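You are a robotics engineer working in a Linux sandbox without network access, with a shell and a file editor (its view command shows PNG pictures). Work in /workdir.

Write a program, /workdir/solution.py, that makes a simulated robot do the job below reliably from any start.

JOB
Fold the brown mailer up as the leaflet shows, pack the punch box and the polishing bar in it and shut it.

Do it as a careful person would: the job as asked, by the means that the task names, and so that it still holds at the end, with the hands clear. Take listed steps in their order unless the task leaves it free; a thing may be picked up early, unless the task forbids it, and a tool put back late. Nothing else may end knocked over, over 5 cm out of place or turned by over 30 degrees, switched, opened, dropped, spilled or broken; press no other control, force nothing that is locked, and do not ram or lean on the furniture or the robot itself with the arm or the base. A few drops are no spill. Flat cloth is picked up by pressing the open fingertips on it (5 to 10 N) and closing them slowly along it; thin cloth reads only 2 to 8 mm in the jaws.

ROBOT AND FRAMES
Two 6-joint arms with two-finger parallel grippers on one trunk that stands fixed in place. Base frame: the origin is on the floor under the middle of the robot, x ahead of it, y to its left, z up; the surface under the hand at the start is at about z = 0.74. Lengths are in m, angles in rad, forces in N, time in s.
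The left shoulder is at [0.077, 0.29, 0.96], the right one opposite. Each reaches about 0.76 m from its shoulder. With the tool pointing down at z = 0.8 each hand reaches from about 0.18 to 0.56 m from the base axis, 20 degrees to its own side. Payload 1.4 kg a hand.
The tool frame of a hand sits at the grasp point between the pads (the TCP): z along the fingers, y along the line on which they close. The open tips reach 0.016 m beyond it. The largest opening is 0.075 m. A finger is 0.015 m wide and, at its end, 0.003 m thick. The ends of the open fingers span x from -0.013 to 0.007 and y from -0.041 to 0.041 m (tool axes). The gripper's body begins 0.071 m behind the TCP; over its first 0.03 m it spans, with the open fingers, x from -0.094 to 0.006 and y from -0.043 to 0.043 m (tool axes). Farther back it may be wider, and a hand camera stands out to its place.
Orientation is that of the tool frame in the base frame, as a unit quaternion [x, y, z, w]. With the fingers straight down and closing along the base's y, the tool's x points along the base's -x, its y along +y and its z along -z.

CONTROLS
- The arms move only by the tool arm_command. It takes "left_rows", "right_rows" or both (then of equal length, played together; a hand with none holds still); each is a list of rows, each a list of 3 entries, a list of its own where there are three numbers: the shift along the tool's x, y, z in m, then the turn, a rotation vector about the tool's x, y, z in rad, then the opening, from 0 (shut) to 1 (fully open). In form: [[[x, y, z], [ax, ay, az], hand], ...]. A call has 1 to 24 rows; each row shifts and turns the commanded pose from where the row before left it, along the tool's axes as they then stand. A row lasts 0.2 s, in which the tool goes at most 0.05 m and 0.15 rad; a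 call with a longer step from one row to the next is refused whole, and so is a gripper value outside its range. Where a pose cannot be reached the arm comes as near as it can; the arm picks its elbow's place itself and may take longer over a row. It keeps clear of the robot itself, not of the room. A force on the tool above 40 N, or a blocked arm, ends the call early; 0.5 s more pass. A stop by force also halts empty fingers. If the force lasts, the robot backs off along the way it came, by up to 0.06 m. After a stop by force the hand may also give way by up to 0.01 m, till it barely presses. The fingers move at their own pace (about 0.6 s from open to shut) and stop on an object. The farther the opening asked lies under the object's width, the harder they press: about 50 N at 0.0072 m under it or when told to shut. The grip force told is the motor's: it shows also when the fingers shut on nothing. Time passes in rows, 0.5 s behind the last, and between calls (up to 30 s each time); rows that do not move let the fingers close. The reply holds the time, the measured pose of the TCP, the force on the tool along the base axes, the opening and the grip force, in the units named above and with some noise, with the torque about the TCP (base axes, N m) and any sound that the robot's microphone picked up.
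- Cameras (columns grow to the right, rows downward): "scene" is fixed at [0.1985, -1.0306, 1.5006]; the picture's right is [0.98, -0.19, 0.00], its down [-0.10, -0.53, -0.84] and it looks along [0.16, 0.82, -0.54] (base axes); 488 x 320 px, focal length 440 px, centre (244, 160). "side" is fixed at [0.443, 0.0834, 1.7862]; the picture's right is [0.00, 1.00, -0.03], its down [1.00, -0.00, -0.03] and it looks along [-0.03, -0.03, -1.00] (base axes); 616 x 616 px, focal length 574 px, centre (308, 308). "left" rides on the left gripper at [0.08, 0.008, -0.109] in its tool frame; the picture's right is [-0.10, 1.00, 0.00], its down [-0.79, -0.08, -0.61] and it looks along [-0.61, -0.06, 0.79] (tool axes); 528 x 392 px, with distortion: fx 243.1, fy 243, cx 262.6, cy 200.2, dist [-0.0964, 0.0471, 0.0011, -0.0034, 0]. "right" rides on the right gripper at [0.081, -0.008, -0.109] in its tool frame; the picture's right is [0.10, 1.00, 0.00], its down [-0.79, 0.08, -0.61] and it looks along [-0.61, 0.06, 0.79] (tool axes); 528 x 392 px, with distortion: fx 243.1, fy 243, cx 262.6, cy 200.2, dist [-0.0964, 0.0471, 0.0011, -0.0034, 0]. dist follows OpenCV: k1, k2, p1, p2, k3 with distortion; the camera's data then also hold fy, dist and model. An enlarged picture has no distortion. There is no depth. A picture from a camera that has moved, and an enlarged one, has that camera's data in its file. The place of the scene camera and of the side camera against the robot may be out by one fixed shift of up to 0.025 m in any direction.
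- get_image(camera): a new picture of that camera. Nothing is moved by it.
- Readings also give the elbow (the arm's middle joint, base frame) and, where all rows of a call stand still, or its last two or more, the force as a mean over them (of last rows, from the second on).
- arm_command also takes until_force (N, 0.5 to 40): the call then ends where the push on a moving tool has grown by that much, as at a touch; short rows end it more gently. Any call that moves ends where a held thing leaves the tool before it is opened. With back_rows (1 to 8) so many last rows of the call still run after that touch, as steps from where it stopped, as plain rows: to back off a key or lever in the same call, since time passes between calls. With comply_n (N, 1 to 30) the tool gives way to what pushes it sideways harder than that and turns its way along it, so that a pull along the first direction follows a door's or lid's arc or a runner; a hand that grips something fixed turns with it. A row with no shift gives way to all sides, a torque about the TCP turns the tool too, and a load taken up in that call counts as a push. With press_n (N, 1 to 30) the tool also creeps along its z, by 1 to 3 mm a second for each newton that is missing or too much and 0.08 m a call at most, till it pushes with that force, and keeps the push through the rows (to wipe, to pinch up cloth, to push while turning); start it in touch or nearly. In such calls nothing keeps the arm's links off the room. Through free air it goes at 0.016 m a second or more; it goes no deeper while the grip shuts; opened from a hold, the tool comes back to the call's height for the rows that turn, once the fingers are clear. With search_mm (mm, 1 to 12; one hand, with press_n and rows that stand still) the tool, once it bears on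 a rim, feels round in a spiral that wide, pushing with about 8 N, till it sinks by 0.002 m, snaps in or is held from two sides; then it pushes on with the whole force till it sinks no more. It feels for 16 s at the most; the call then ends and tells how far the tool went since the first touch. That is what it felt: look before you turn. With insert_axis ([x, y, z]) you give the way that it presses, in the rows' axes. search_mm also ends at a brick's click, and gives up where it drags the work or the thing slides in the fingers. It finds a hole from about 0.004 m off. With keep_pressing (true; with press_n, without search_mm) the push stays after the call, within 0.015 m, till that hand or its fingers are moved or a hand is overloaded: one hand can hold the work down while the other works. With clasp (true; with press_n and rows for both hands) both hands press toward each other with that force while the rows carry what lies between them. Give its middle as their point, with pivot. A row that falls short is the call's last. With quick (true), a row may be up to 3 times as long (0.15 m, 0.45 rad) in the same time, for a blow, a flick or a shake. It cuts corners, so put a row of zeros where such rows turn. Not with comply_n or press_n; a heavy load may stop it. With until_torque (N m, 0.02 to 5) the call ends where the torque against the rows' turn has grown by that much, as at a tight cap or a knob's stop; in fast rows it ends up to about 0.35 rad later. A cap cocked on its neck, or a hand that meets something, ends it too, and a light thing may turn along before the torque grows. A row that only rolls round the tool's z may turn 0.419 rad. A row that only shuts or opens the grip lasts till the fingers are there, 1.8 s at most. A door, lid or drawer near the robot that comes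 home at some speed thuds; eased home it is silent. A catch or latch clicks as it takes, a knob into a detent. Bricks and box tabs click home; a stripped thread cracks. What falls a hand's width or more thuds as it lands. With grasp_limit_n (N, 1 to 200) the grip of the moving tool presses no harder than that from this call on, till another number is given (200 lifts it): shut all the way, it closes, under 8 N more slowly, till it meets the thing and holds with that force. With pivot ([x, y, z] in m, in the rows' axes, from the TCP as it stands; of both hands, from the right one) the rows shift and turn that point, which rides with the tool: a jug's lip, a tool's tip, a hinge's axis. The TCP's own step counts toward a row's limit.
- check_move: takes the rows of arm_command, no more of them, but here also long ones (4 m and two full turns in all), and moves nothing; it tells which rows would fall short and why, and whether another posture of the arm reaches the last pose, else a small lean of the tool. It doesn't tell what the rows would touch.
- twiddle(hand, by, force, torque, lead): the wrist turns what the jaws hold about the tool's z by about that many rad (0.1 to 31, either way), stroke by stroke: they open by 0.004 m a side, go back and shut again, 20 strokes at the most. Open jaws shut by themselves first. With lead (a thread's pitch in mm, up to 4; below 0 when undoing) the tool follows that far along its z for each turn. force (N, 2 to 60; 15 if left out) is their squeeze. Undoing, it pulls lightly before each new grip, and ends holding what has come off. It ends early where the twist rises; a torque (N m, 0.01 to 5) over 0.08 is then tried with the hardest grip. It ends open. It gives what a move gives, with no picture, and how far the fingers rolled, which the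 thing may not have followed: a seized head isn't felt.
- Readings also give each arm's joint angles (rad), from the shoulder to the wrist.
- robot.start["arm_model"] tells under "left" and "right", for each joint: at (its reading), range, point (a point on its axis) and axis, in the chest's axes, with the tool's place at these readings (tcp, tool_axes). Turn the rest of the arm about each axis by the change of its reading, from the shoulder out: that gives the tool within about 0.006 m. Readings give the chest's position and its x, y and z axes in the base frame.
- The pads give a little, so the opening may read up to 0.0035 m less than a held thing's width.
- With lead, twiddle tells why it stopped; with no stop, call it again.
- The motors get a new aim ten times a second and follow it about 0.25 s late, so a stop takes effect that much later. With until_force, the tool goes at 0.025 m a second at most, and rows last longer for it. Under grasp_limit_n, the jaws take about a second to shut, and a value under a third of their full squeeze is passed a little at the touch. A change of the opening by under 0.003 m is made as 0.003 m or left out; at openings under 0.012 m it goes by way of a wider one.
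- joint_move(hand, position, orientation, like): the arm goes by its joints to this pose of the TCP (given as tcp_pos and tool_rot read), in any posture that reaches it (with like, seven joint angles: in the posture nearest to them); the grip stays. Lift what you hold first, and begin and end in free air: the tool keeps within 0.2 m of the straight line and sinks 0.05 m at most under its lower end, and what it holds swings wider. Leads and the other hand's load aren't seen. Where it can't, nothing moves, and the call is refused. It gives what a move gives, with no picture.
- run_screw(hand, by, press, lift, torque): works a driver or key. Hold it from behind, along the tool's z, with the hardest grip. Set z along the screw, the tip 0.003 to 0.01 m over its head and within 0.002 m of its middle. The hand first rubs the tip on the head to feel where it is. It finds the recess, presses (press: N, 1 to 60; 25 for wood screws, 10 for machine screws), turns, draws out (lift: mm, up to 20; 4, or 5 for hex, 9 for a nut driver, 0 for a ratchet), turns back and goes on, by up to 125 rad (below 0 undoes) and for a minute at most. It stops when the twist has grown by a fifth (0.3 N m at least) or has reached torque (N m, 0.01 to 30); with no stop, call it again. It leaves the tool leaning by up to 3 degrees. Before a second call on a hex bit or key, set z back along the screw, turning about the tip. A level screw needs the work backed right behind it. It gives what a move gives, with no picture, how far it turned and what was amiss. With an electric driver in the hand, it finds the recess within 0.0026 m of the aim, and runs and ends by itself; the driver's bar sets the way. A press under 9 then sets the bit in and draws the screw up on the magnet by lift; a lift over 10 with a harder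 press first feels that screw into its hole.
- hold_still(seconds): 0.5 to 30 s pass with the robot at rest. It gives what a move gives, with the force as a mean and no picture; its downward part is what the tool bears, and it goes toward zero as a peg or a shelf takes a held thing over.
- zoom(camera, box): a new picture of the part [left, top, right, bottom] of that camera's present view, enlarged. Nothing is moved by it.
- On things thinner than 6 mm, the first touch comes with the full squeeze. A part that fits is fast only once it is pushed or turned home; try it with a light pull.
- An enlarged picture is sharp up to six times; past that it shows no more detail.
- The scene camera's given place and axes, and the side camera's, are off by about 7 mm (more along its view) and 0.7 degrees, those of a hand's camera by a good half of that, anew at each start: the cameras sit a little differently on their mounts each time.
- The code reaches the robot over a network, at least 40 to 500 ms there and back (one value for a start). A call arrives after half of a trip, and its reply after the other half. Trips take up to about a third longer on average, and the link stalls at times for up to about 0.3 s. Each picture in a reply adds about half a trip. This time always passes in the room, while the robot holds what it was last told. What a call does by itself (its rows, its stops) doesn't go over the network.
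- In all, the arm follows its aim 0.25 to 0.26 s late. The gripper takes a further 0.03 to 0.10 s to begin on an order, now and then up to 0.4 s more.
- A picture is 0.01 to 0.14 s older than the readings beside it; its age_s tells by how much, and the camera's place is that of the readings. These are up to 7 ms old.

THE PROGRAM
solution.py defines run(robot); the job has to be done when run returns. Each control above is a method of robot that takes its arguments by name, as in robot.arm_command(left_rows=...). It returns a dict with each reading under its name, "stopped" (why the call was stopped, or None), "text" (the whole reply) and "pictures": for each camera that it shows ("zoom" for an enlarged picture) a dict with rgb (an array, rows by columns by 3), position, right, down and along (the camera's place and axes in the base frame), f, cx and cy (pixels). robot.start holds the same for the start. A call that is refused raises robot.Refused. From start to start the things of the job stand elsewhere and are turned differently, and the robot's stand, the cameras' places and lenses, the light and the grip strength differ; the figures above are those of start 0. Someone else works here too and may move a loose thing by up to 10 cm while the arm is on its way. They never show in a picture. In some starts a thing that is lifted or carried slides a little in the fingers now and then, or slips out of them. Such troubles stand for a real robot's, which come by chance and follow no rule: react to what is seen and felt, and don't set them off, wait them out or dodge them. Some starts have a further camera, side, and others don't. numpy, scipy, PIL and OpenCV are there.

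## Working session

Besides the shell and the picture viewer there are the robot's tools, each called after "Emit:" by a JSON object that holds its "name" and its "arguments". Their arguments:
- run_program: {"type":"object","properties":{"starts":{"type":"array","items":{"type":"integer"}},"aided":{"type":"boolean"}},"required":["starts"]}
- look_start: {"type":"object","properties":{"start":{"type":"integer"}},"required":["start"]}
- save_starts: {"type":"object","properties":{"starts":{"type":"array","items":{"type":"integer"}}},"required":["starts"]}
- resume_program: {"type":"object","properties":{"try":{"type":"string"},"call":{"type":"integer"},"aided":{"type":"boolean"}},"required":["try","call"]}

Start 0 reads:
time: 0.0
left_tcp_pos: [0.3088, 0.1299, 0.9821]
left_tool_rot: [0.0, 1.0, 0.002, 0.003]
left_contact_force: [0.1, -0.5, -0.1]
left_torque: [0.02, 0.0, -0.02]
left_opening: 0.075
left_finger_force: 0.1
left_joint angles: [0.529, 0.253, 0.0, 1.531, 1.356, 1.576, 0.529]
left_elbow: [0.134, 0.257, 1.2161]
right_tcp_pos: [0.2524, -0.1055, 1.0158]
right_tool_rot: [0.001, 1.0, 0.004, 0.001]
right_contact_force: [0.6, 0.4, 0.5]
right_torque: [0.0, -0.02, -0.01]
right_opening: 0.075
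right_finger_force: 0.0
right_joint angles: [0.686, 0.131, 0.0, 1.543, 1.461, 1.566, 0.686]
right_elbow: [0.102, -0.2659, 1.222]
chest position: [0.0, 0.0001, 0.9599]
chest axes: [[1.0, 0.0, 0.0], [0.0, 1.0, 0.0], [0.0, 0.0, 1.0]]
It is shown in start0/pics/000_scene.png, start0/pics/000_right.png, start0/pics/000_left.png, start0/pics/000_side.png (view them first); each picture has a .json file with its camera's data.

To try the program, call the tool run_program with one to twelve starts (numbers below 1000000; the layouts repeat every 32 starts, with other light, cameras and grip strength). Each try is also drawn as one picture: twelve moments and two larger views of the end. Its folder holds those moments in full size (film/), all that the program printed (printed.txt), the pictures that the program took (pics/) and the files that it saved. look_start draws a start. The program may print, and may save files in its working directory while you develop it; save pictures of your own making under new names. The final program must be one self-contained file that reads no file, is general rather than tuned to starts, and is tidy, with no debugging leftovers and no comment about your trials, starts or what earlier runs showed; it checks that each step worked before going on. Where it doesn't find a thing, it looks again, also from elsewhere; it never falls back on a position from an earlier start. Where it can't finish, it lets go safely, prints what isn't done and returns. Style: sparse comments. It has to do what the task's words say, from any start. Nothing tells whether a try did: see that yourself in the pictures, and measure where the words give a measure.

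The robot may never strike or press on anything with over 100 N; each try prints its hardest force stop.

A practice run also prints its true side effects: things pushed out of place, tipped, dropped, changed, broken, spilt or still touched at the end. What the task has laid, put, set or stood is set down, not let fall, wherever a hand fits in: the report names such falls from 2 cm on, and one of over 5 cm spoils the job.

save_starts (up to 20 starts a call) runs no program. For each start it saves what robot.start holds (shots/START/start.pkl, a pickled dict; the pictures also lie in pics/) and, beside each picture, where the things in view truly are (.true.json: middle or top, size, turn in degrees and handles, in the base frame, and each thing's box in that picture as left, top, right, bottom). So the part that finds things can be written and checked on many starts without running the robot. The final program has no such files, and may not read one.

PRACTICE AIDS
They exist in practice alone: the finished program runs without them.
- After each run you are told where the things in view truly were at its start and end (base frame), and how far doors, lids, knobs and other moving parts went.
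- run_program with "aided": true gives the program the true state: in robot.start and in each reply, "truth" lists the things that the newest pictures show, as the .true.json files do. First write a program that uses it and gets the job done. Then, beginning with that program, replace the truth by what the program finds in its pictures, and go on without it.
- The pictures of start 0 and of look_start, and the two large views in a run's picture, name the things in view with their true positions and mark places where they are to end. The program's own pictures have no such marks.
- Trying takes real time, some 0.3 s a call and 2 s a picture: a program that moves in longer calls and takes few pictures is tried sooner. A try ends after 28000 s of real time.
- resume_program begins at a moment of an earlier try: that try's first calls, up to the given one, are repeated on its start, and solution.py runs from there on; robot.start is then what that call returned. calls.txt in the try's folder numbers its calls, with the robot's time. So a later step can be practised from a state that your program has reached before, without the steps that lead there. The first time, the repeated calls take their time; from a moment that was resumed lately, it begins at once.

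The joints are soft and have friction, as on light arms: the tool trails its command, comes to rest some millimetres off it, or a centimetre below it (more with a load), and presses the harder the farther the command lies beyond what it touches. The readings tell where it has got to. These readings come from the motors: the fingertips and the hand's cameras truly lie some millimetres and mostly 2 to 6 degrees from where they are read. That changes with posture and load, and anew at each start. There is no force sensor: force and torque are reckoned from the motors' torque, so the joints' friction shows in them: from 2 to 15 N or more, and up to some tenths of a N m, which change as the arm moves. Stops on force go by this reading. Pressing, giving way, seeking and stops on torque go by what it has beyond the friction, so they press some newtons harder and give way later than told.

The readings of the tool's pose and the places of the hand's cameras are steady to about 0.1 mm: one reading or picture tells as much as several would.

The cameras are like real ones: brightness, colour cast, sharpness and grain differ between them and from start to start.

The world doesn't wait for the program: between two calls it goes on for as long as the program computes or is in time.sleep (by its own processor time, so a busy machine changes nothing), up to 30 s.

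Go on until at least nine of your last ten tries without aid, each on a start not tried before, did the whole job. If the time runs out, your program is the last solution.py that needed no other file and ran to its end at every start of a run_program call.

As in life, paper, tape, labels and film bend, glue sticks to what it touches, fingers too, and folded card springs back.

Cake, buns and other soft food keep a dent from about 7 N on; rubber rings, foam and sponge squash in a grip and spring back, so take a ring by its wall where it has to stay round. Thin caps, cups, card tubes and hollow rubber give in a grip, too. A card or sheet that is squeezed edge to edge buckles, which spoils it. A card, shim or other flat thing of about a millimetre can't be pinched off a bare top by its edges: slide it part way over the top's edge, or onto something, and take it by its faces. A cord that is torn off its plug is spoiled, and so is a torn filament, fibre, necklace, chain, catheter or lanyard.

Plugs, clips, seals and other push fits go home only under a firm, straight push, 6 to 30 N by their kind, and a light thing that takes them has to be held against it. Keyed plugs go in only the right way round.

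```bash
cd /workdir; ls -laR . | head -50; for f in start0/pics/*.json; do echo $f; cat $f; echo; done; nproc; free -g; python3 -V
```

```text
.:
total 16
drwxr-xr-x  4 agent agent 4096 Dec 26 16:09 .
drwxr-xr-x 22 root  root  4096 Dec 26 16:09 ..
drwxr-xr-x  2 agent agent 4096 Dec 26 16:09 pics
drwxr-xr-x  3 agent agent 4096 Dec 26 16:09 start0

./pics:
total 8
drwxr-xr-x 2 agent agent 4096 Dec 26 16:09 .
drwxr-xr-x 4 agent agent 4096 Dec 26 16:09 ..

./start0:
total 12
drwxr-xr-x 3 agent agent 4096 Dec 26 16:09 .
drwxr-xr-x 4 agent agent 4096 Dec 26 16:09 ..
drwxr-xr-x 2 agent agent 4096 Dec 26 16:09 pics

./start0/pics:
total 1412
drwxr-xr-x 2 agent agent   4096 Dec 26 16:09 .
drwxr-xr-x 3 agent agent   4096 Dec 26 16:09 ..
-rw-r--r-- 1 agent agent    276 Jan  1  1970 000_left.json
-rw-r--r-- 1 agent agent 288450 Jan  1  1970 000_left.png
-rw-r--r-- 1 agent agent    275 Jan  1  1970 000_right.json
-rw-r--r-- 1 agent agent 298172 Jan  1  1970 000_right.png
-rw-r--r-- 1 agent agent    199 Jan  1  1970 000_scene.json
-rw-r--r-- 1 agent agent 272346 Jan  1  1970 000_scene.png
-rw-r--r-- 1 agent agent    198 Jan  1  1970 000_side.json
-rw-r--r-- 1 agent agent 553571 Jan  1  1970 000_side.png
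start0/pics/000_left.json
{"position": [0.2283, 0.1368, 1.091], "right": [0.0968, 0.9953, 0.0035], "down": [0.7846, -0.0785, 0.615], "along": [0.6123, -0.0567, -0.7885], "f": 243.1, "cx": 262.6, "cy": 200.2, "fy": 243.0, "dist": [-0.0964, 0.0471, 0.0011, -0.0034, 0], "model": "radial", "age_s": 0.044}
start0/pics/000_right.json
{"position": [0.1711, -0.1148, 1.1237], "right": [-0.0972, 0.9953, 0.0077], "down": [0.786, 0.072, 0.6141], "along": [0.6106, 0.0658, -0.7892], "f": 243.1, "cx": 262.6, "cy": 200.2, "fy": 243.0, "dist": [-0.0964, 0.0471, 0.0011, -0.0034, 0], "model": "radial", "age_s": 0.02}
start0/pics/000_scene.json
{"position": [0.1985, -1.0306, 1.5006], "right": [0.9825, -0.1864, 0.0], "down": [-0.1014, -0.5347, -0.8389], "along": [0.1563, 0.8242, -0.5443], "f": 439.6, "cx": 244.0, "cy": 160.0, "age_s": 0.035}
start0/pics/000_side.json
{"position": [0.443, 0.0834, 1.7862], "right": [0.0, 0.9996, -0.0282], "down": [0.9996, -0.0008, -0.0271], "along": [-0.0271, -0.0281, -0.9992], "f": 574.3, "cx": 308.0, "cy": 308.0, "age_s": 0.019}
2
               total        used        free      shared  buff/cache   available
Mem:               3           0           3           0           0           3
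Swap:              0           0           0
Python 3.13.15
```

View /workdir/start0/pics/000_scene.png

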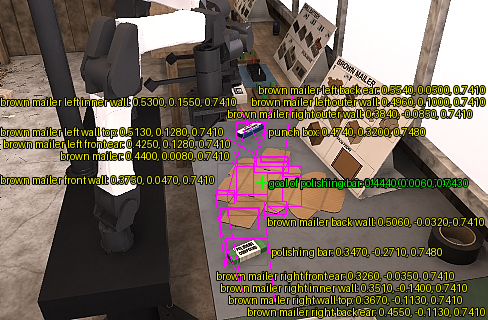

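View /workdir/start0/pics/000_side.png

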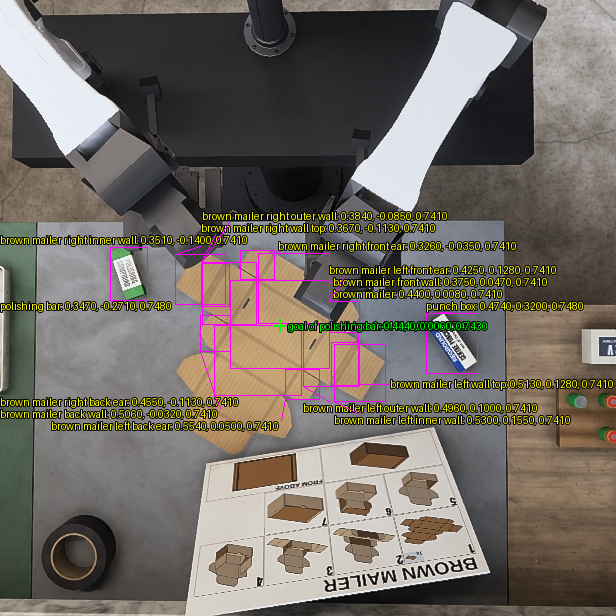

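View /workdir/start0/pics/000_left.png

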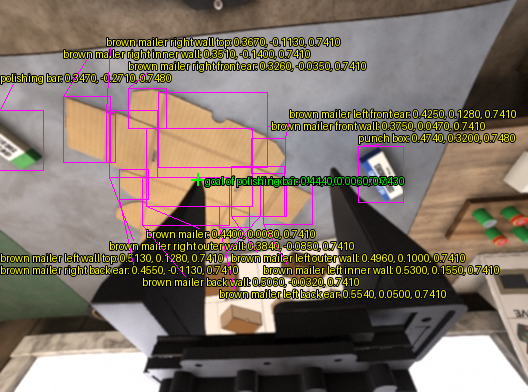

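View /workdir/start0/pics/000_right.png

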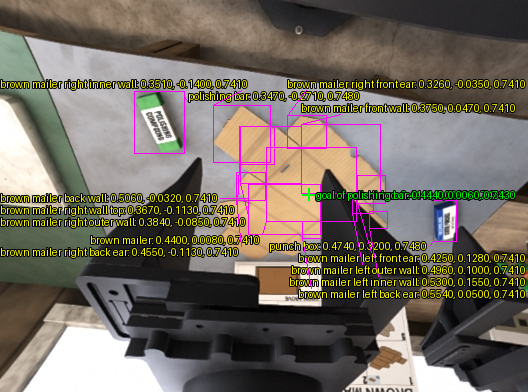

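Emit:
{"name": "save_starts", "arguments": {"starts": [0,1,2,3,4,5,6,7,8,9,10,11,12,13,14,15]}}

```text
shots/0: start.pkl, pics/000_scene.true.json, pics/000_right.true.json, pics/000_left.true.json, pics/000_side.true.json
shots/1: start.pkl, pics/000_scene.true.json, pics/000_right.true.json, pics/000_left.true.json, pics/000_side.true.json
shots/2: start.pkl, pics/000_scene.true.json, pics/000_right.true.json, pics/000_left.true.json, pics/000_side.true.json
shots/3: start.pkl, pics/000_scene.true.json, pics/000_right.true.json, pics/000_left.true.json, pics/000_side.true.json
shots/4: start.pkl, pics/000_scene.true.json, pics/000_right.true.json, pics/000_left.true.json, pics/000_side.true.json
shots/5: start.pkl, pics/000_scene.true.json, pics/000_right.true.json, pics/000_left.true.json, pics/000_side.true.json
shots/6: start.pkl, pics/000_scene.true.json, pics/000_right.true.json, pics/000_left.true.json, pics/000_side.true.json
shots/7: start.pkl, pics/000_scene.true.json, pics/000_right.true.json, pics/000_left.true.json, pics/000_side.true.json
shots/8: start.pkl, pics/000_scene.true.json, pics/000_right.true.json, pics/000_left.true.json, pics/000_side.true.json
shots/9: start.pkl, pics/000_scene.true.json, pics/000_right.true.json, pics/000_left.true.json, pics/000_side.true.json
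shots/10: start.pkl, pics/000_scene.true.json, pics/000_right.true.json, pics/000_left.true.json, pics/000_side.true.json
shots/11: start.pkl, pics/000_scene.true.json, pics/000_right.true.json, pics/000_left.true.json, pics/000_side.true.json
shots/12: start.pkl, pics/000_scene.true.json, pics/000_right.true.json, pics/000_left.true.json, pics/000_side.true.json
shots/13: start.pkl, pics/000_scene.true.json, pics/000_right.true.json, pics/000_left.true.json, pics/000_side.true.json
shots/14: start.pkl, pics/000_scene.true.json, pics/000_right.true.json, pics/000_left.true.json, pics/000_side.true.json
shots/15: start.pkl, pics/000_scene.true.json, pics/000_right.true.json, pics/000_left.true.json, pics/000_side.true.json
```

```bash
cd /workdir; ls shots/0 shots/0/pics; cat shots/0/pics/000_side.true.json; python3 -c "
import pickle
d=pickle.load(open('shots/0/start.pkl','rb'))
for k,v in d.items():
    if k=='pictures':
        for c,p in v.items(): print(c,{a:(b.shape if hasattr(b,'shape') else b) for a,b in p.items()})
    else: print(k,v)
"; pip list 2>/dev/null
```

```text
shots/0:
pics
start.pkl

shots/0/pics:
000_left.json
000_left.png
000_left.true.json
000_right.json
000_right.png
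000_right.true.json
000_scene.json
000_scene.png
000_scene.true.json
000_side.json
000_side.png
000_side.true.json
{"time_s": 0.0, "things": [{"name": "brown mailer", "centre": [0.44, 0.008, 0.741], "size": [0.156, 0.095, 0.003], "yaw": -121.0, "tilt": 0, "foot_top_z": [0.74, 0.743], "box": [230, 280, 329, 368]}, {"name": "punch box", "centre": [0.474, 0.32, 0.748], "size": [0.105, 0.036, 0.017], "yaw": -146.0, "tilt": 0, "foot_top_z": [0.74, 0.757], "box": [426, 313, 477, 373]}, {"name": "brown mailer inside", "top": [0.444, 0.006, 0.743], "size": [0.112, 0.068], "yaw": -121.0}, {"name": "polishing bar", "centre": [0.347, -0.271, 0.748], "size": [0.095, 0.036, 0.017], "yaw": 19.0, "tilt": 0, "foot_top_z": [0.74, 0.757], "box": [110, 247, 147, 300]}, {"name": "brown mailer front wall", "centre": [0.375, 0.047, 0.741], "moves": "turns", "axis": [0.52, 0.85, 0.0], "pivot": [0.4, 0.032, 0.741], "now": 0.0, "shut_open": [90.0, 0.0], "box": [258, 253, 329, 323]}, {"name": "brown mailer left front ear", "centre": [0.425, 0.128, 0.741], "handles": [[0.436, 0.139, 0.741]], "moves": "turns", "axis": [0.85, -0.52, 0.0], "pivot": [0.413, 0.112, 0.741], "now": -0.0, "shut_open": [90.0, 0.0], "box": [329, 301, 359, 332]}, {"name": "brown mailer right front ear", "centre": [0.326, -0.035, 0.741], "handles": [[0.322, -0.05, 0.741]], "moves": "turns", "axis": [-0.85, 0.52, 0.0], "pivot": [0.335, -0.016, 0.741], "now": -0.0, "shut_open": [90.0, 0.0], "box": [240, 250, 274, 279]}, {"name": "brown mailer right inner wall", "centre": [0.351, -0.14, 0.741], "handles": [[0.34, -0.158, 0.741]], "moves": "turns", "axis": [-0.85, 0.52, 0.0], "pivot": [0.366, -0.116, 0.741], "now": -0.0, "shut_open": [90.0, 0.0], "box": [175, 254, 225, 304]}, {"name": "brown mailer right wall top", "centre": [0.367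, -0.113, 0.741], "moves": "turns", "axis": [-0.85, 0.52, 0.0], "pivot": [0.369, -0.11, 0.741], "now": -0.0, "shut_open": [90.0, 0.0], "box": [201, 263, 229, 306]}, {"name": "brown mailer right outer wall", "centre": [0.384, -0.085, 0.741], "moves": "turns", "axis": [-0.85, 0.52, 0.0], "pivot": [0.4, -0.059, 0.741], "now": -0.0, "shut_open": [90.0, 0.0], "box": [202, 262, 256, 324]}, {"name": "brown mailer left outer wall", "centre": [0.496, 0.1, 0.741], "moves": "turns", "axis": [0.85, -0.52, 0.0], "pivot": [0.481, 0.075, 0.741], "now": -0.0, "shut_open": [90.0, 0.0], "box": [303, 324, 358, 386]}, {"name": "brown mailer left wall top", "centre": [0.513, 0.128, 0.741], "moves": "turns", "axis": [0.85, -0.52, 0.0], "pivot": [0.512, 0.125, 0.741], "now": -0.0, "shut_open": [90.0, 0.0], "box": [331, 342, 359, 385]}, {"name": "brown mailer left inner wall", "centre": [0.53, 0.155, 0.741], "handles": [[0.541, 0.174, 0.741]], "moves": "turns", "axis": [0.85, -0.52, 0.0], "pivot": [0.515, 0.131, 0.741], "now": -0.0, "shut_open": [90.0, 0.0], "box": [334, 344, 385, 401]}, {"name": "brown mailer right back ear", "centre": [0.455, -0.113, 0.741], "handles": [[0.444, -0.124, 0.741]], "moves": "turns", "axis": [-0.85, 0.52, 0.0], "pivot": [0.468, -0.097, 0.741], "now": 0.0, "shut_open": [90.0, 0.0], "box": [200, 315, 230, 351]}, {"name": "brown mailer back wall", "centre": [0.506, -0.032, 0.741], "moves": "turns", "axis": [-0.52, -0.85, 0.0], "pivot": [0.481, -0.017, 0.741], "now": -0.0, "shut_open": [90.0, 0.0], "box": [214, 325, 301, 395]}, {"name": "brown mailer left back ear", "centre": [0.554, 0.05, 0.741], "handles": [[0.559, 0.065, 0.741]], "moves": "turns", "axis": [0.85, -0.52, 0.0], "pivot": [0.546, 0.031, 0.741], "now": 0.0, "shut_open": [90.0, 0.0], "box": [285, 369, 319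, 399]}]}stopped None
text time: 0.0
left_tcp_pos: [0.3088, 0.1299, 0.9821]
left_tool_rot: [0.0, 1.0, 0.002, 0.003]
left_contact_force: [0.1, -0.5, -0.1]
left_torque: [0.02, 0.0, -0.02]
left_opening: 0.075
left_finger_force: 0.1
left_joint angles: [0.529, 0.253, 0.0, 1.531, 1.356, 1.576, 0.529]
left_elbow: [0.134, 0.257, 1.2161]
right_tcp_pos: [0.2524, -0.1055, 1.0158]
right_tool_rot: [0.001, 1.0, 0.004, 0.001]
right_contact_force: [0.6, 0.4, 0.5]
right_torque: [0.0, -0.02, -0.01]
right_opening: 0.075
right_finger_force: 0.0
right_joint angles: [0.686, 0.131, 0.0, 1.543, 1.461, 1.566, 0.686]
right_elbow: [0.102, -0.2659, 1.222]
chest position: [0.0, 0.0001, 0.9599]
chest axes: [[1.0, 0.0, 0.0], [0.0, 1.0, 0.0], [0.0, 0.0, 1.0]]
time 0.0
left_tcp_pos [0.3088, 0.1299, 0.9821]
left_tool_rot [0.0, 1.0, 0.002, 0.003]
left_contact_force [0.1, -0.5, -0.1]
left_torque [0.02, 0.0, -0.02]
left_opening 0.075
left_finger_force 0.1
left_joint angles [0.529, 0.253, 0.0, 1.531, 1.356, 1.576, 0.529]
left_elbow [0.134, 0.257, 1.2161]
right_tcp_pos [0.2524, -0.1055, 1.0158]
right_tool_rot [0.001, 1.0, 0.004, 0.001]
right_contact_force [0.6, 0.4, 0.5]
right_torque [0.0, -0.02, -0.01]
right_opening 0.075
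right_finger_force 0.0
right_joint angles [0.686, 0.131, 0.0, 1.543, 1.461, 1.566, 0.686]
right_elbow [0.102, -0.2659, 1.222]
chest position [0.0, 0.0001, 0.9599]
chest axes [[1.0, 0.0, 0.0], [0.0, 1.0, 0.0], [0.0, 0.0, 1.0]]
scene {'position': (3,), 'right': (3,), 'down': (3,), 'along': (3,), 'f': 439.6, 'cx': 244.0, 'cy': 160.0, 'age_s': 0.035, 'rgb': (320, 488, 3)}
right {'position': (3,), 'right': (3,), 'down': (3,), 'along': (3,), 'f': 243.1, 'cx': 262.6, 'cy': 200.2, 'fy': 243.0, 'dist': (5,), 'model': 'radial', 'age_s': 0.02, 'rgb': (392, 528, 3)}
left {'position': (3,), 'right': (3,), 'down': (3,), 'along': (3,), 'f': 243.1, 'cx': 262.6, 'cy': 200.2, 'fy': 243.0, 'dist': (5,), 'model': 'radial', 'age_s': 0.044, 'rgb': (392, 528, 3)}
side {'position': (3,), 'right': (3,), 'down': (3,), 'along': (3,), 'f': 574.3, 'cx': 308.0, 'cy': 308.0, 'age_s': 0.019, 'rgb': (616, 616, 3)}
arm_model {'left': {'at': [0.52849, 0.25325, 0.0, 1.53013, 1.3563, 1.57673, 0.52883], 'range': [[-2.58309, 3.01942], [-1.53589, 2.05949], [0.0, 0.0], [0.03491, 3.05433], [-1.53589, 1.53589], [0.03491, 3.10669], [-2.05949, 2.05949]], 'point': [[0.06, 0.3, -0.0409], [0.0773, 0.2899, 0.0], [0.0773, 0.2899, 0.0], [0.1344, 0.2565, 0.2556], [0.3521, 0.1294, 0.2625], [0.3864, 0.1094, 0.1886], [0.3524, 0.1295, 0.1532]], 'axis': [[0.0, 0.0, -1.0], [0.5043, 0.8635, 0.0], [0.0, 0.0, 0.0], [0.5043, 0.8635, 0.0], [0.5043, 0.8635, 0.0], [0.8635, -0.5043, 0.0019], [-0.0046, -0.0041, 1.0]], 'slides': [False, False, False, False, False, False, False], 'tcp': [0.309, 0.13, 0.0221], 'tool_axes': [[-1.0, -0.0002, -0.0046], [-0.0002, 1.0, 0.0041], [0.0046, 0.0041, -1.0]]}, 'right': {'at': [0.68557, 0.13038, 0.0, 1.54305, 1.46067, 1.56573, 0.68661], 'range': [[-2.58309, 3.01942], [-1.53589, 2.05949], [0.0, 0.0], [0.03491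, 3.05433], [-1.53589, 1.53589], [0.03491, 3.10669], [-2.05949, 2.05949]], 'point': [[0.06, -0.3, -0.0409], [0.0755, -0.2873, 0.0], [0.0755, -0.2873, 0.0], [0.102, -0.2656, 0.2618], [0.2954, -0.1074, 0.2964], [0.3265, -0.082, 0.2227], [0.296, -0.1067, 0.1871]], 'axis': [[0.0, 0.0, 1.0], [-0.6332, 0.774, 0.0], [0.0, 0.0, 0.0], [-0.6332, 0.774, 0.0], [-0.6332, 0.774, 0.0], [-0.774, -0.6331, -0.0076], [0.0026, 0.0088, -1.0]], 'slides': [False, False, False, False, False, False, False], 'tcp': [0.2523, -0.1055, 0.0559], 'tool_axes': [[-1.0, 0.0009, -0.0026], [0.0009, 1.0, 0.0088], [0.0026, 0.0088, -1.0]]}}
```

Emit:
{"name": "save_starts", "arguments": {"starts": [16,17,18,19,20,21,22,23,24,25,26,27,28,29,30,31]}}

```text
shots/16: start.pkl, pics/000_scene.true.json, pics/000_right.true.json, pics/000_left.true.json, pics/000_side.true.json
shots/17: start.pkl, pics/000_scene.true.json, pics/000_right.true.json, pics/000_left.true.json, pics/000_side.true.json
shots/18: start.pkl, pics/000_scene.true.json, pics/000_right.true.json, pics/000_left.true.json, pics/000_side.true.json
shots/19: start.pkl, pics/000_scene.true.json, pics/000_right.true.json, pics/000_left.true.json, pics/000_side.true.json
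shots/20: start.pkl, pics/000_scene.true.json, pics/000_right.true.json, pics/000_left.true.json, pics/000_side.true.json
shots/21: start.pkl, pics/000_scene.true.json, pics/000_right.true.json, pics/000_left.true.json, pics/000_side.true.json
shots/22: start.pkl, pics/000_scene.true.json, pics/000_right.true.json, pics/000_left.true.json, pics/000_side.true.json
shots/23: start.pkl, pics/000_scene.true.json, pics/000_right.true.json, pics/000_left.true.json, pics/000_side.true.json
shots/24: start.pkl, pics/000_scene.true.json, pics/000_right.true.json, pics/000_left.true.json, pics/000_side.true.json
shots/25: start.pkl, pics/000_scene.true.json, pics/000_right.true.json, pics/000_left.true.json, pics/000_side.true.json
shots/26: start.pkl, pics/000_scene.true.json, pics/000_right.true.json, pics/000_left.true.json, pics/000_side.true.json
shots/27: start.pkl, pics/000_scene.true.json, pics/000_right.true.json, pics/000_left.true.json, pics/000_side.true.json
shots/28: start.pkl, pics/000_scene.true.json, pics/000_right.true.json, pics/000_left.true.json, pics/000_side.true.json
shots/29: start.pkl, pics/000_scene.true.json, pics/000_right.true.json, pics/000_left.true.json, pics/000_side.true.json
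shots/30: start.pkl, pics/000_scene.true.json, pics/000_right.true.json, pics/000_left.true.json, pics/000_side.true.json
shots/31: start.pkl, pics/000_scene.true.json, pics/000_right.true.json, pics/000_left.true.json, pics/000_side.true.json
```

```bash
cd /workdir; python3 -m pip list 2>/dev/null; which gcc g++ cc; cat > summ.py <<'E'
import json,pickle,glob
for s in range(32):
    th={}
    for f in glob.glob(f'shots/{s}/pics/*.true.json'):
        for t in json.load(open(f))['things']: th[t['name']]=t
    d=pickle.load(open(f'shots/{s}/start.pkl','rb'))
    o=[]
    for n in ['brown mailer','brown mailer inside','punch box','polishing bar']:
        t=th.get(n)
        o.append(f"{t.get('centre',t.get('top'))} {t['size']} {t['yaw']}" if t else 'none')
    print(s,list(d['pictures']),' | '.join(o), [n for n in th if not n.startswith('brown') and n not in('punch box','polishing bar')])
E
python3 summ.py
python3 -c "
import cv2,numpy as np
im=cv2.imread('shots/0/pics/000_side.png')
cv2.imwrite('pics/a.png',cv2.resize(im[220:616,100:520],None,fx=3,fy=3,interpolation=cv2.INTER_CUBIC))
"
```

```text
0 ['scene', 'right', 'left', 'side'] [0.44, 0.008, 0.741] [0.156, 0.095, 0.003] -121.0 | [0.444, 0.006, 0.743] [0.112, 0.068] -121.0 | [0.474, 0.32, 0.748] [0.105, 0.036, 0.017] -146.0 | [0.347, -0.271, 0.748] [0.095, 0.036, 0.017] 19.0 []
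1 ['scene', 'right', 'left', 'side'] [0.453, -0.016, 0.741] [0.156, 0.095, 0.003] 11.0 | [0.452, -0.013, 0.743] [0.112, 0.068] 11.0 | [0.335, 0.335, 0.748] [0.105, 0.036, 0.017] -161.0 | [0.556, -0.209, 0.748] [0.095, 0.036, 0.017] -111.0 ['white tray']
2 ['scene', 'right', 'left', 'side'] [0.415, -0.044, 0.741] [0.156, 0.095, 0.003] -61.0 | [0.418, -0.042, 0.743] [0.112, 0.068] -61.0 | [0.504, 0.187, 0.748] [0.105, 0.036, 0.017] 14.0 | [0.472, -0.423, 0.748] [0.095, 0.036, 0.017] -55.0 ['white tray', 'battery cover', 'battery cell', 'cell block']
3 ['scene', 'right', 'left', 'side'] [0.55, 0.114, 0.741] [0.156, 0.095, 0.003] 133.0 | [0.547, 0.111, 0.743] [0.112, 0.068] 133.0 | [0.633, 0.29, 0.748] [0.105, 0.036, 0.017] -179.0 | [0.525, -0.282, 0.748] [0.095, 0.036, 0.017] -59.0 ['white tray']
4 ['scene', 'right', 'left', 'side'] [0.434, -0.045, 0.741] [0.156, 0.095, 0.003] 149.0 | [0.432, -0.049, 0.743] [0.112, 0.068] 149.0 | [0.49, 0.293, 0.748] [0.105, 0.036, 0.017] -6.0 | [0.582, -0.257, 0.748] [0.095, 0.036, 0.017] -81.0 []
5 ['scene', 'right', 'left', 'side'] [0.386, 0.104, 0.741] [0.156, 0.095, 0.003] -166.0 | [0.387, 0.1, 0.743] [0.112, 0.068] -166.0 | [0.497, 0.288, 0.748] [0.105, 0.036, 0.017] 179.0 | [0.269, -0.239, 0.748] [0.095, 0.036, 0.017] 76.0 ['battery cover', 'battery cell']
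6 ['scene', 'right', 'left', 'side'] [0.346, -0.051, 0.741] [0.156, 0.095, 0.003] -134.0 | [0.349, -0.053, 0.743] [0.112, 0.068] -134.0 | [0.283, 0.164, 0.748] [0.105, 0.036, 0.017] 22.0 | [0.333, -0.348, 0.748] [0.095, 0.036, 0.017] 156.0 []
7 ['scene', 'right', 'left', 'side'] [0.412, 0.085, 0.741] [0.156, 0.095, 0.003] -171.0 | [0.412, 0.081, 0.743] [0.112, 0.068] -171.0 | [0.44, 0.376, 0.748] [0.105, 0.036, 0.017] 0.0 | [0.492, -0.244, 0.748] [0.095, 0.036, 0.017] -50.0 []
8 ['scene', 'right', 'left', 'side'] [0.413, 0.066, 0.741] [0.156, 0.095, 0.003] -97.0 | [0.417, 0.065, 0.743] [0.112, 0.068] -97.0 | [0.423, 0.359, 0.748] [0.105, 0.036, 0.017] 125.0 | [0.432, -0.291, 0.748] [0.095, 0.036, 0.017] -141.0 []
9 ['scene', 'right', 'left', 'side'] [0.445, -0.005, 0.741] [0.156, 0.095, 0.003] -111.0 | [0.449, -0.007, 0.743] [0.112, 0.068] -111.0 | [0.437, 0.357, 0.748] [0.105, 0.036, 0.017] 62.0 | [0.622, -0.187, 0.748] [0.095, 0.036, 0.017] 4.0 ['battery cover', 'white tray', 'battery cell', 'cell block']
10 ['scene', 'right', 'left', 'side'] [0.408, -0.044, 0.742] [0.156, 0.095, 0.003] -49.0 | [0.411, -0.041, 0.743] [0.112, 0.068] -49.0 | [0.349, 0.269, 0.748] [0.105, 0.036, 0.017] -157.0 | [0.319, -0.34, 0.748] [0.095, 0.036, 0.017] 123.0 []
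11 ['scene', 'right', 'left', 'side'] [0.49, -0.096, 0.741] [0.156, 0.095, 0.003] 30.0 | [0.488, -0.092, 0.743] [0.112, 0.068] 30.0 | [0.475, 0.252, 0.748] [0.105, 0.036, 0.017] 44.0 | [0.5, -0.392, 0.748] [0.095, 0.036, 0.017] 42.0 ['white tray']
12 ['scene', 'right', 'left', 'side'] [0.508, 0.185, 0.741] [0.156, 0.095, 0.003] -173.0 | [0.509, 0.181, 0.743] [0.112, 0.068] -173.0 | [0.52, 0.362, 0.748] [0.105, 0.036, 0.017] -102.0 | [0.435, -0.172, 0.748] [0.095, 0.036, 0.017] 123.0 ['battery cover']
13 ['scene', 'right', 'left', 'side'] [0.444, 0.075, 0.741] [0.156, 0.095, 0.003] 52.0 | [0.441, 0.077, 0.743] [0.112, 0.068] 52.0 | [0.511, 0.339, 0.748] [0.105, 0.036, 0.017] -148.0 | [0.367, -0.192, 0.748] [0.095, 0.036, 0.017] 99.0 ['battery cover']
14 ['scene', 'right', 'left', 'side'] [0.454, -0.078, 0.741] [0.156, 0.095, 0.003] -109.0 | [0.458, -0.079, 0.743] [0.112, 0.068] -109.0 | [0.5, 0.285, 0.748] [0.105, 0.036, 0.017] -52.0 | [0.461, -0.39, 0.748] [0.095, 0.036, 0.017] 148.0 ['battery cover', 'white tray', 'battery cell', 'cell block']
15 ['scene', 'right', 'left', 'side'] [0.432, 0.01, 0.741] [0.156, 0.095, 0.003] -82.0 | [0.436, 0.011, 0.743] [0.112, 0.068] -82.0 | [0.43, 0.319, 0.748] [0.105, 0.036, 0.017] -140.0 | [0.533, -0.288, 0.748] [0.095, 0.036, 0.017] -51.0 []
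16 ['scene', 'right', 'left', 'side'] [0.475, 0.006, 0.741] [0.156, 0.095, 0.003] -126.0 | [0.478, 0.004, 0.743] [0.112, 0.068] -126.0 | [0.521, 0.248, 0.748] [0.105, 0.036, 0.017] 177.0 | [0.507, -0.378, 0.748] [0.095, 0.036, 0.017] -110.0 []
17 ['scene', 'right', 'left', 'side'] [0.463, 0.029, 0.741] [0.156, 0.095, 0.003] -68.0 | [0.467, 0.03, 0.743] [0.112, 0.068] -68.0 | [0.431, 0.304, 0.748] [0.105, 0.036, 0.017] -24.0 | [0.567, -0.361, 0.748] [0.095, 0.036, 0.017] 110.0 []
18 ['scene', 'right', 'left', 'side'] [0.404, 0.054, 0.741] [0.156, 0.095, 0.003] -77.0 | [0.408, 0.055, 0.743] [0.112, 0.068] -77.0 | [0.453, 0.417, 0.748] [0.105, 0.036, 0.017] 173.0 | [0.35, -0.281, 0.748] [0.095, 0.036, 0.017] -74.0 []
19 ['scene', 'right', 'left', 'side'] [0.446, -0.119, 0.741] [0.156, 0.095, 0.003] -43.0 | [0.449, -0.116, 0.743] [0.112, 0.068] -43.0 | [0.378, 0.135, 0.748] [0.105, 0.036, 0.017] 132.0 | [0.401, -0.363, 0.748] [0.095, 0.036, 0.017] -95.0 []
20 ['scene', 'right', 'left', 'side'] [0.467, -0.207, 0.741] [0.156, 0.095, 0.003] 10.0 | [0.466, -0.203, 0.743] [0.112, 0.068] 10.0 | [0.412, 0.25, 0.748] [0.105, 0.036, 0.017] 5.0 | [0.427, -0.44, 0.748] [0.095, 0.036, 0.017] -121.0 ['white tray']
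21 ['scene', 'right', 'left', 'side'] [0.416, -0.013, 0.741] [0.156, 0.095, 0.003] 149.0 | [0.414, -0.016, 0.743] [0.112, 0.068] 149.0 | [0.363, 0.238, 0.748] [0.105, 0.036, 0.017] -128.0 | [0.341, -0.309, 0.748] [0.095, 0.036, 0.017] 11.0 []
22 ['scene', 'right', 'left', 'side'] [0.405, -0.1, 0.741] [0.156, 0.095, 0.003] -102.0 | [0.409, -0.101, 0.743] [0.112, 0.068] -102.0 | [0.607, 0.183, 0.748] [0.105, 0.036, 0.017] -27.0 | [0.538, -0.33, 0.748] [0.095, 0.036, 0.017] 105.0 ['battery cover']
23 ['scene', 'right', 'left', 'side'] [0.351, -0.106, 0.741] [0.156, 0.095, 0.003] 118.0 | [0.347, -0.108, 0.743] [0.112, 0.068] 118.0 | [0.314, 0.319, 0.748] [0.105, 0.036, 0.017] -155.0 | [0.294, -0.307, 0.748] [0.095, 0.036, 0.017] -124.0 []
24 ['scene', 'right', 'left', 'side'] [0.426, 0.036, 0.741] [0.156, 0.095, 0.003] -73.0 | [0.43, 0.037, 0.743] [0.112, 0.068] -73.0 | [0.631, 0.298, 0.748] [0.105, 0.036, 0.017] -88.0 | [0.45, -0.242, 0.748] [0.095, 0.036, 0.017] -76.0 ['white tray', 'battery cover', 'battery cell', 'cell block']
25 ['scene', 'right', 'left', 'side'] [0.451, -0.069, 0.741] [0.156, 0.095, 0.003] -134.0 | [0.454, -0.072, 0.743] [0.112, 0.068] -134.0 | [0.401, 0.117, 0.748] [0.105, 0.036, 0.017] -49.0 | [0.411, -0.365, 0.748] [0.095, 0.036, 0.017] -78.0 ['battery cover', 'battery cell']
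26 ['scene', 'right', 'left', 'side'] [0.385, -0.123, 0.741] [0.156, 0.095, 0.003] -106.0 | [0.389, -0.124, 0.743] [0.112, 0.068] -106.0 | [0.369, 0.161, 0.748] [0.105, 0.036, 0.017] -42.0 | [0.305, -0.412, 0.748] [0.095, 0.036, 0.017] -90.0 []
27 ['scene', 'right', 'left', 'side'] [0.422, 0.109, 0.741] [0.156, 0.095, 0.003] -111.0 | [0.425, 0.108, 0.743] [0.112, 0.068] -111.0 | [0.499, 0.368, 0.748] [0.105, 0.036, 0.017] -33.0 | [0.534, -0.17, 0.748] [0.095, 0.036, 0.017] 124.0 ['white tray']
28 ['scene', 'right', 'left', 'side'] [0.461, 0.034, 0.741] [0.156, 0.095, 0.003] 156.0 | [0.459, 0.031, 0.743] [0.112, 0.068] 156.0 | [0.442, 0.279, 0.748] [0.105, 0.036, 0.017] 172.0 | [0.46, -0.305, 0.748] [0.095, 0.036, 0.017] -50.0 ['battery cover']
29 ['scene', 'right', 'left', 'side'] [0.435, 0.003, 0.741] [0.156, 0.095, 0.003] -76.0 | [0.439, 0.004, 0.743] [0.112, 0.068] -76.0 | [0.496, 0.27, 0.748] [0.105, 0.036, 0.017] 63.0 | [0.639, -0.245, 0.748] [0.095, 0.036, 0.017] 7.0 ['battery cover', 'white tray', 'battery cell', 'cell block']
30 ['scene', 'right', 'left', 'side'] [0.396, 0.132, 0.741] [0.156, 0.095, 0.003] -111.0 | [0.4, 0.13, 0.743] [0.112, 0.068] -111.0 | [0.452, 0.42, 0.748] [0.105, 0.036, 0.017] 91.0 | [0.4, -0.26, 0.748] [0.095, 0.036, 0.017] 54.0 []
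31 ['scene', 'right', 'left', 'side'] [0.4, 0.038, 0.741] [0.156, 0.095, 0.003] -93.0 | [0.404, 0.038, 0.743] [0.112, 0.068] -93.0 | [0.505, 0.28, 0.748] [0.105, 0.036, 0.017] 7.0 | [0.36, -0.219, 0.748] [0.095, 0.036, 0.017] -171.0 ['battery cover', 'white tray', 'battery cell', 'cell block']which: no gcc in (/usr/local/sbin:/usr/local/bin:/usr/sbin:/usr/bin:/sbin:/bin)
which: no g++ in (/usr/local/sbin:/usr/local/bin:/usr/sbin:/usr/bin:/sbin:/bin)
which: no cc in (/usr/local/sbin:/usr/local/bin:/usr/sbin:/usr/bin:/sbin:/bin)
```

View /workdir/pics/a.png

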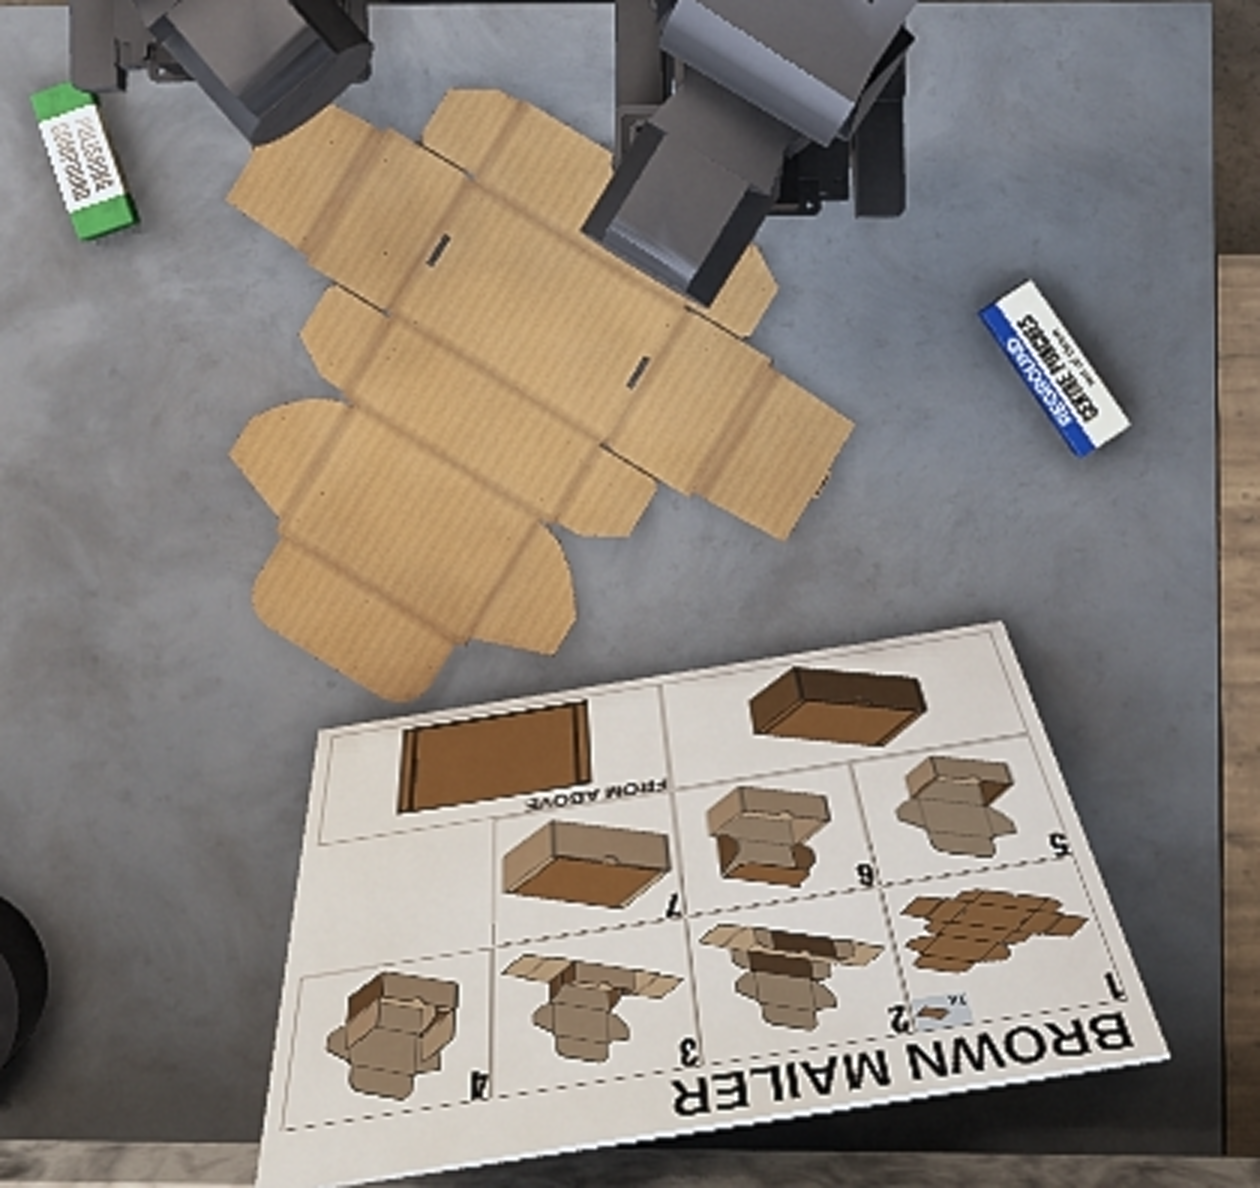

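```bash
cd /workdir; python3 -c "
import cv2,numpy as np
for k in range(4):
    ims=[]
    for s in range(8*k,8*k+8):
        im=cv2.imread(f'shots/{s}/pics/000_side.png')
        im=cv2.resize(im,(500,500)); cv2.putText(im,str(s),(5,30),0,1,(0,0,255),2); ims.append(im)
    cv2.imwrite(f'pics/side{k}.png',np.vstack([np.hstack(ims[:4]),np.hstack(ims[4:])]))
"
```

```text
(no output)
```

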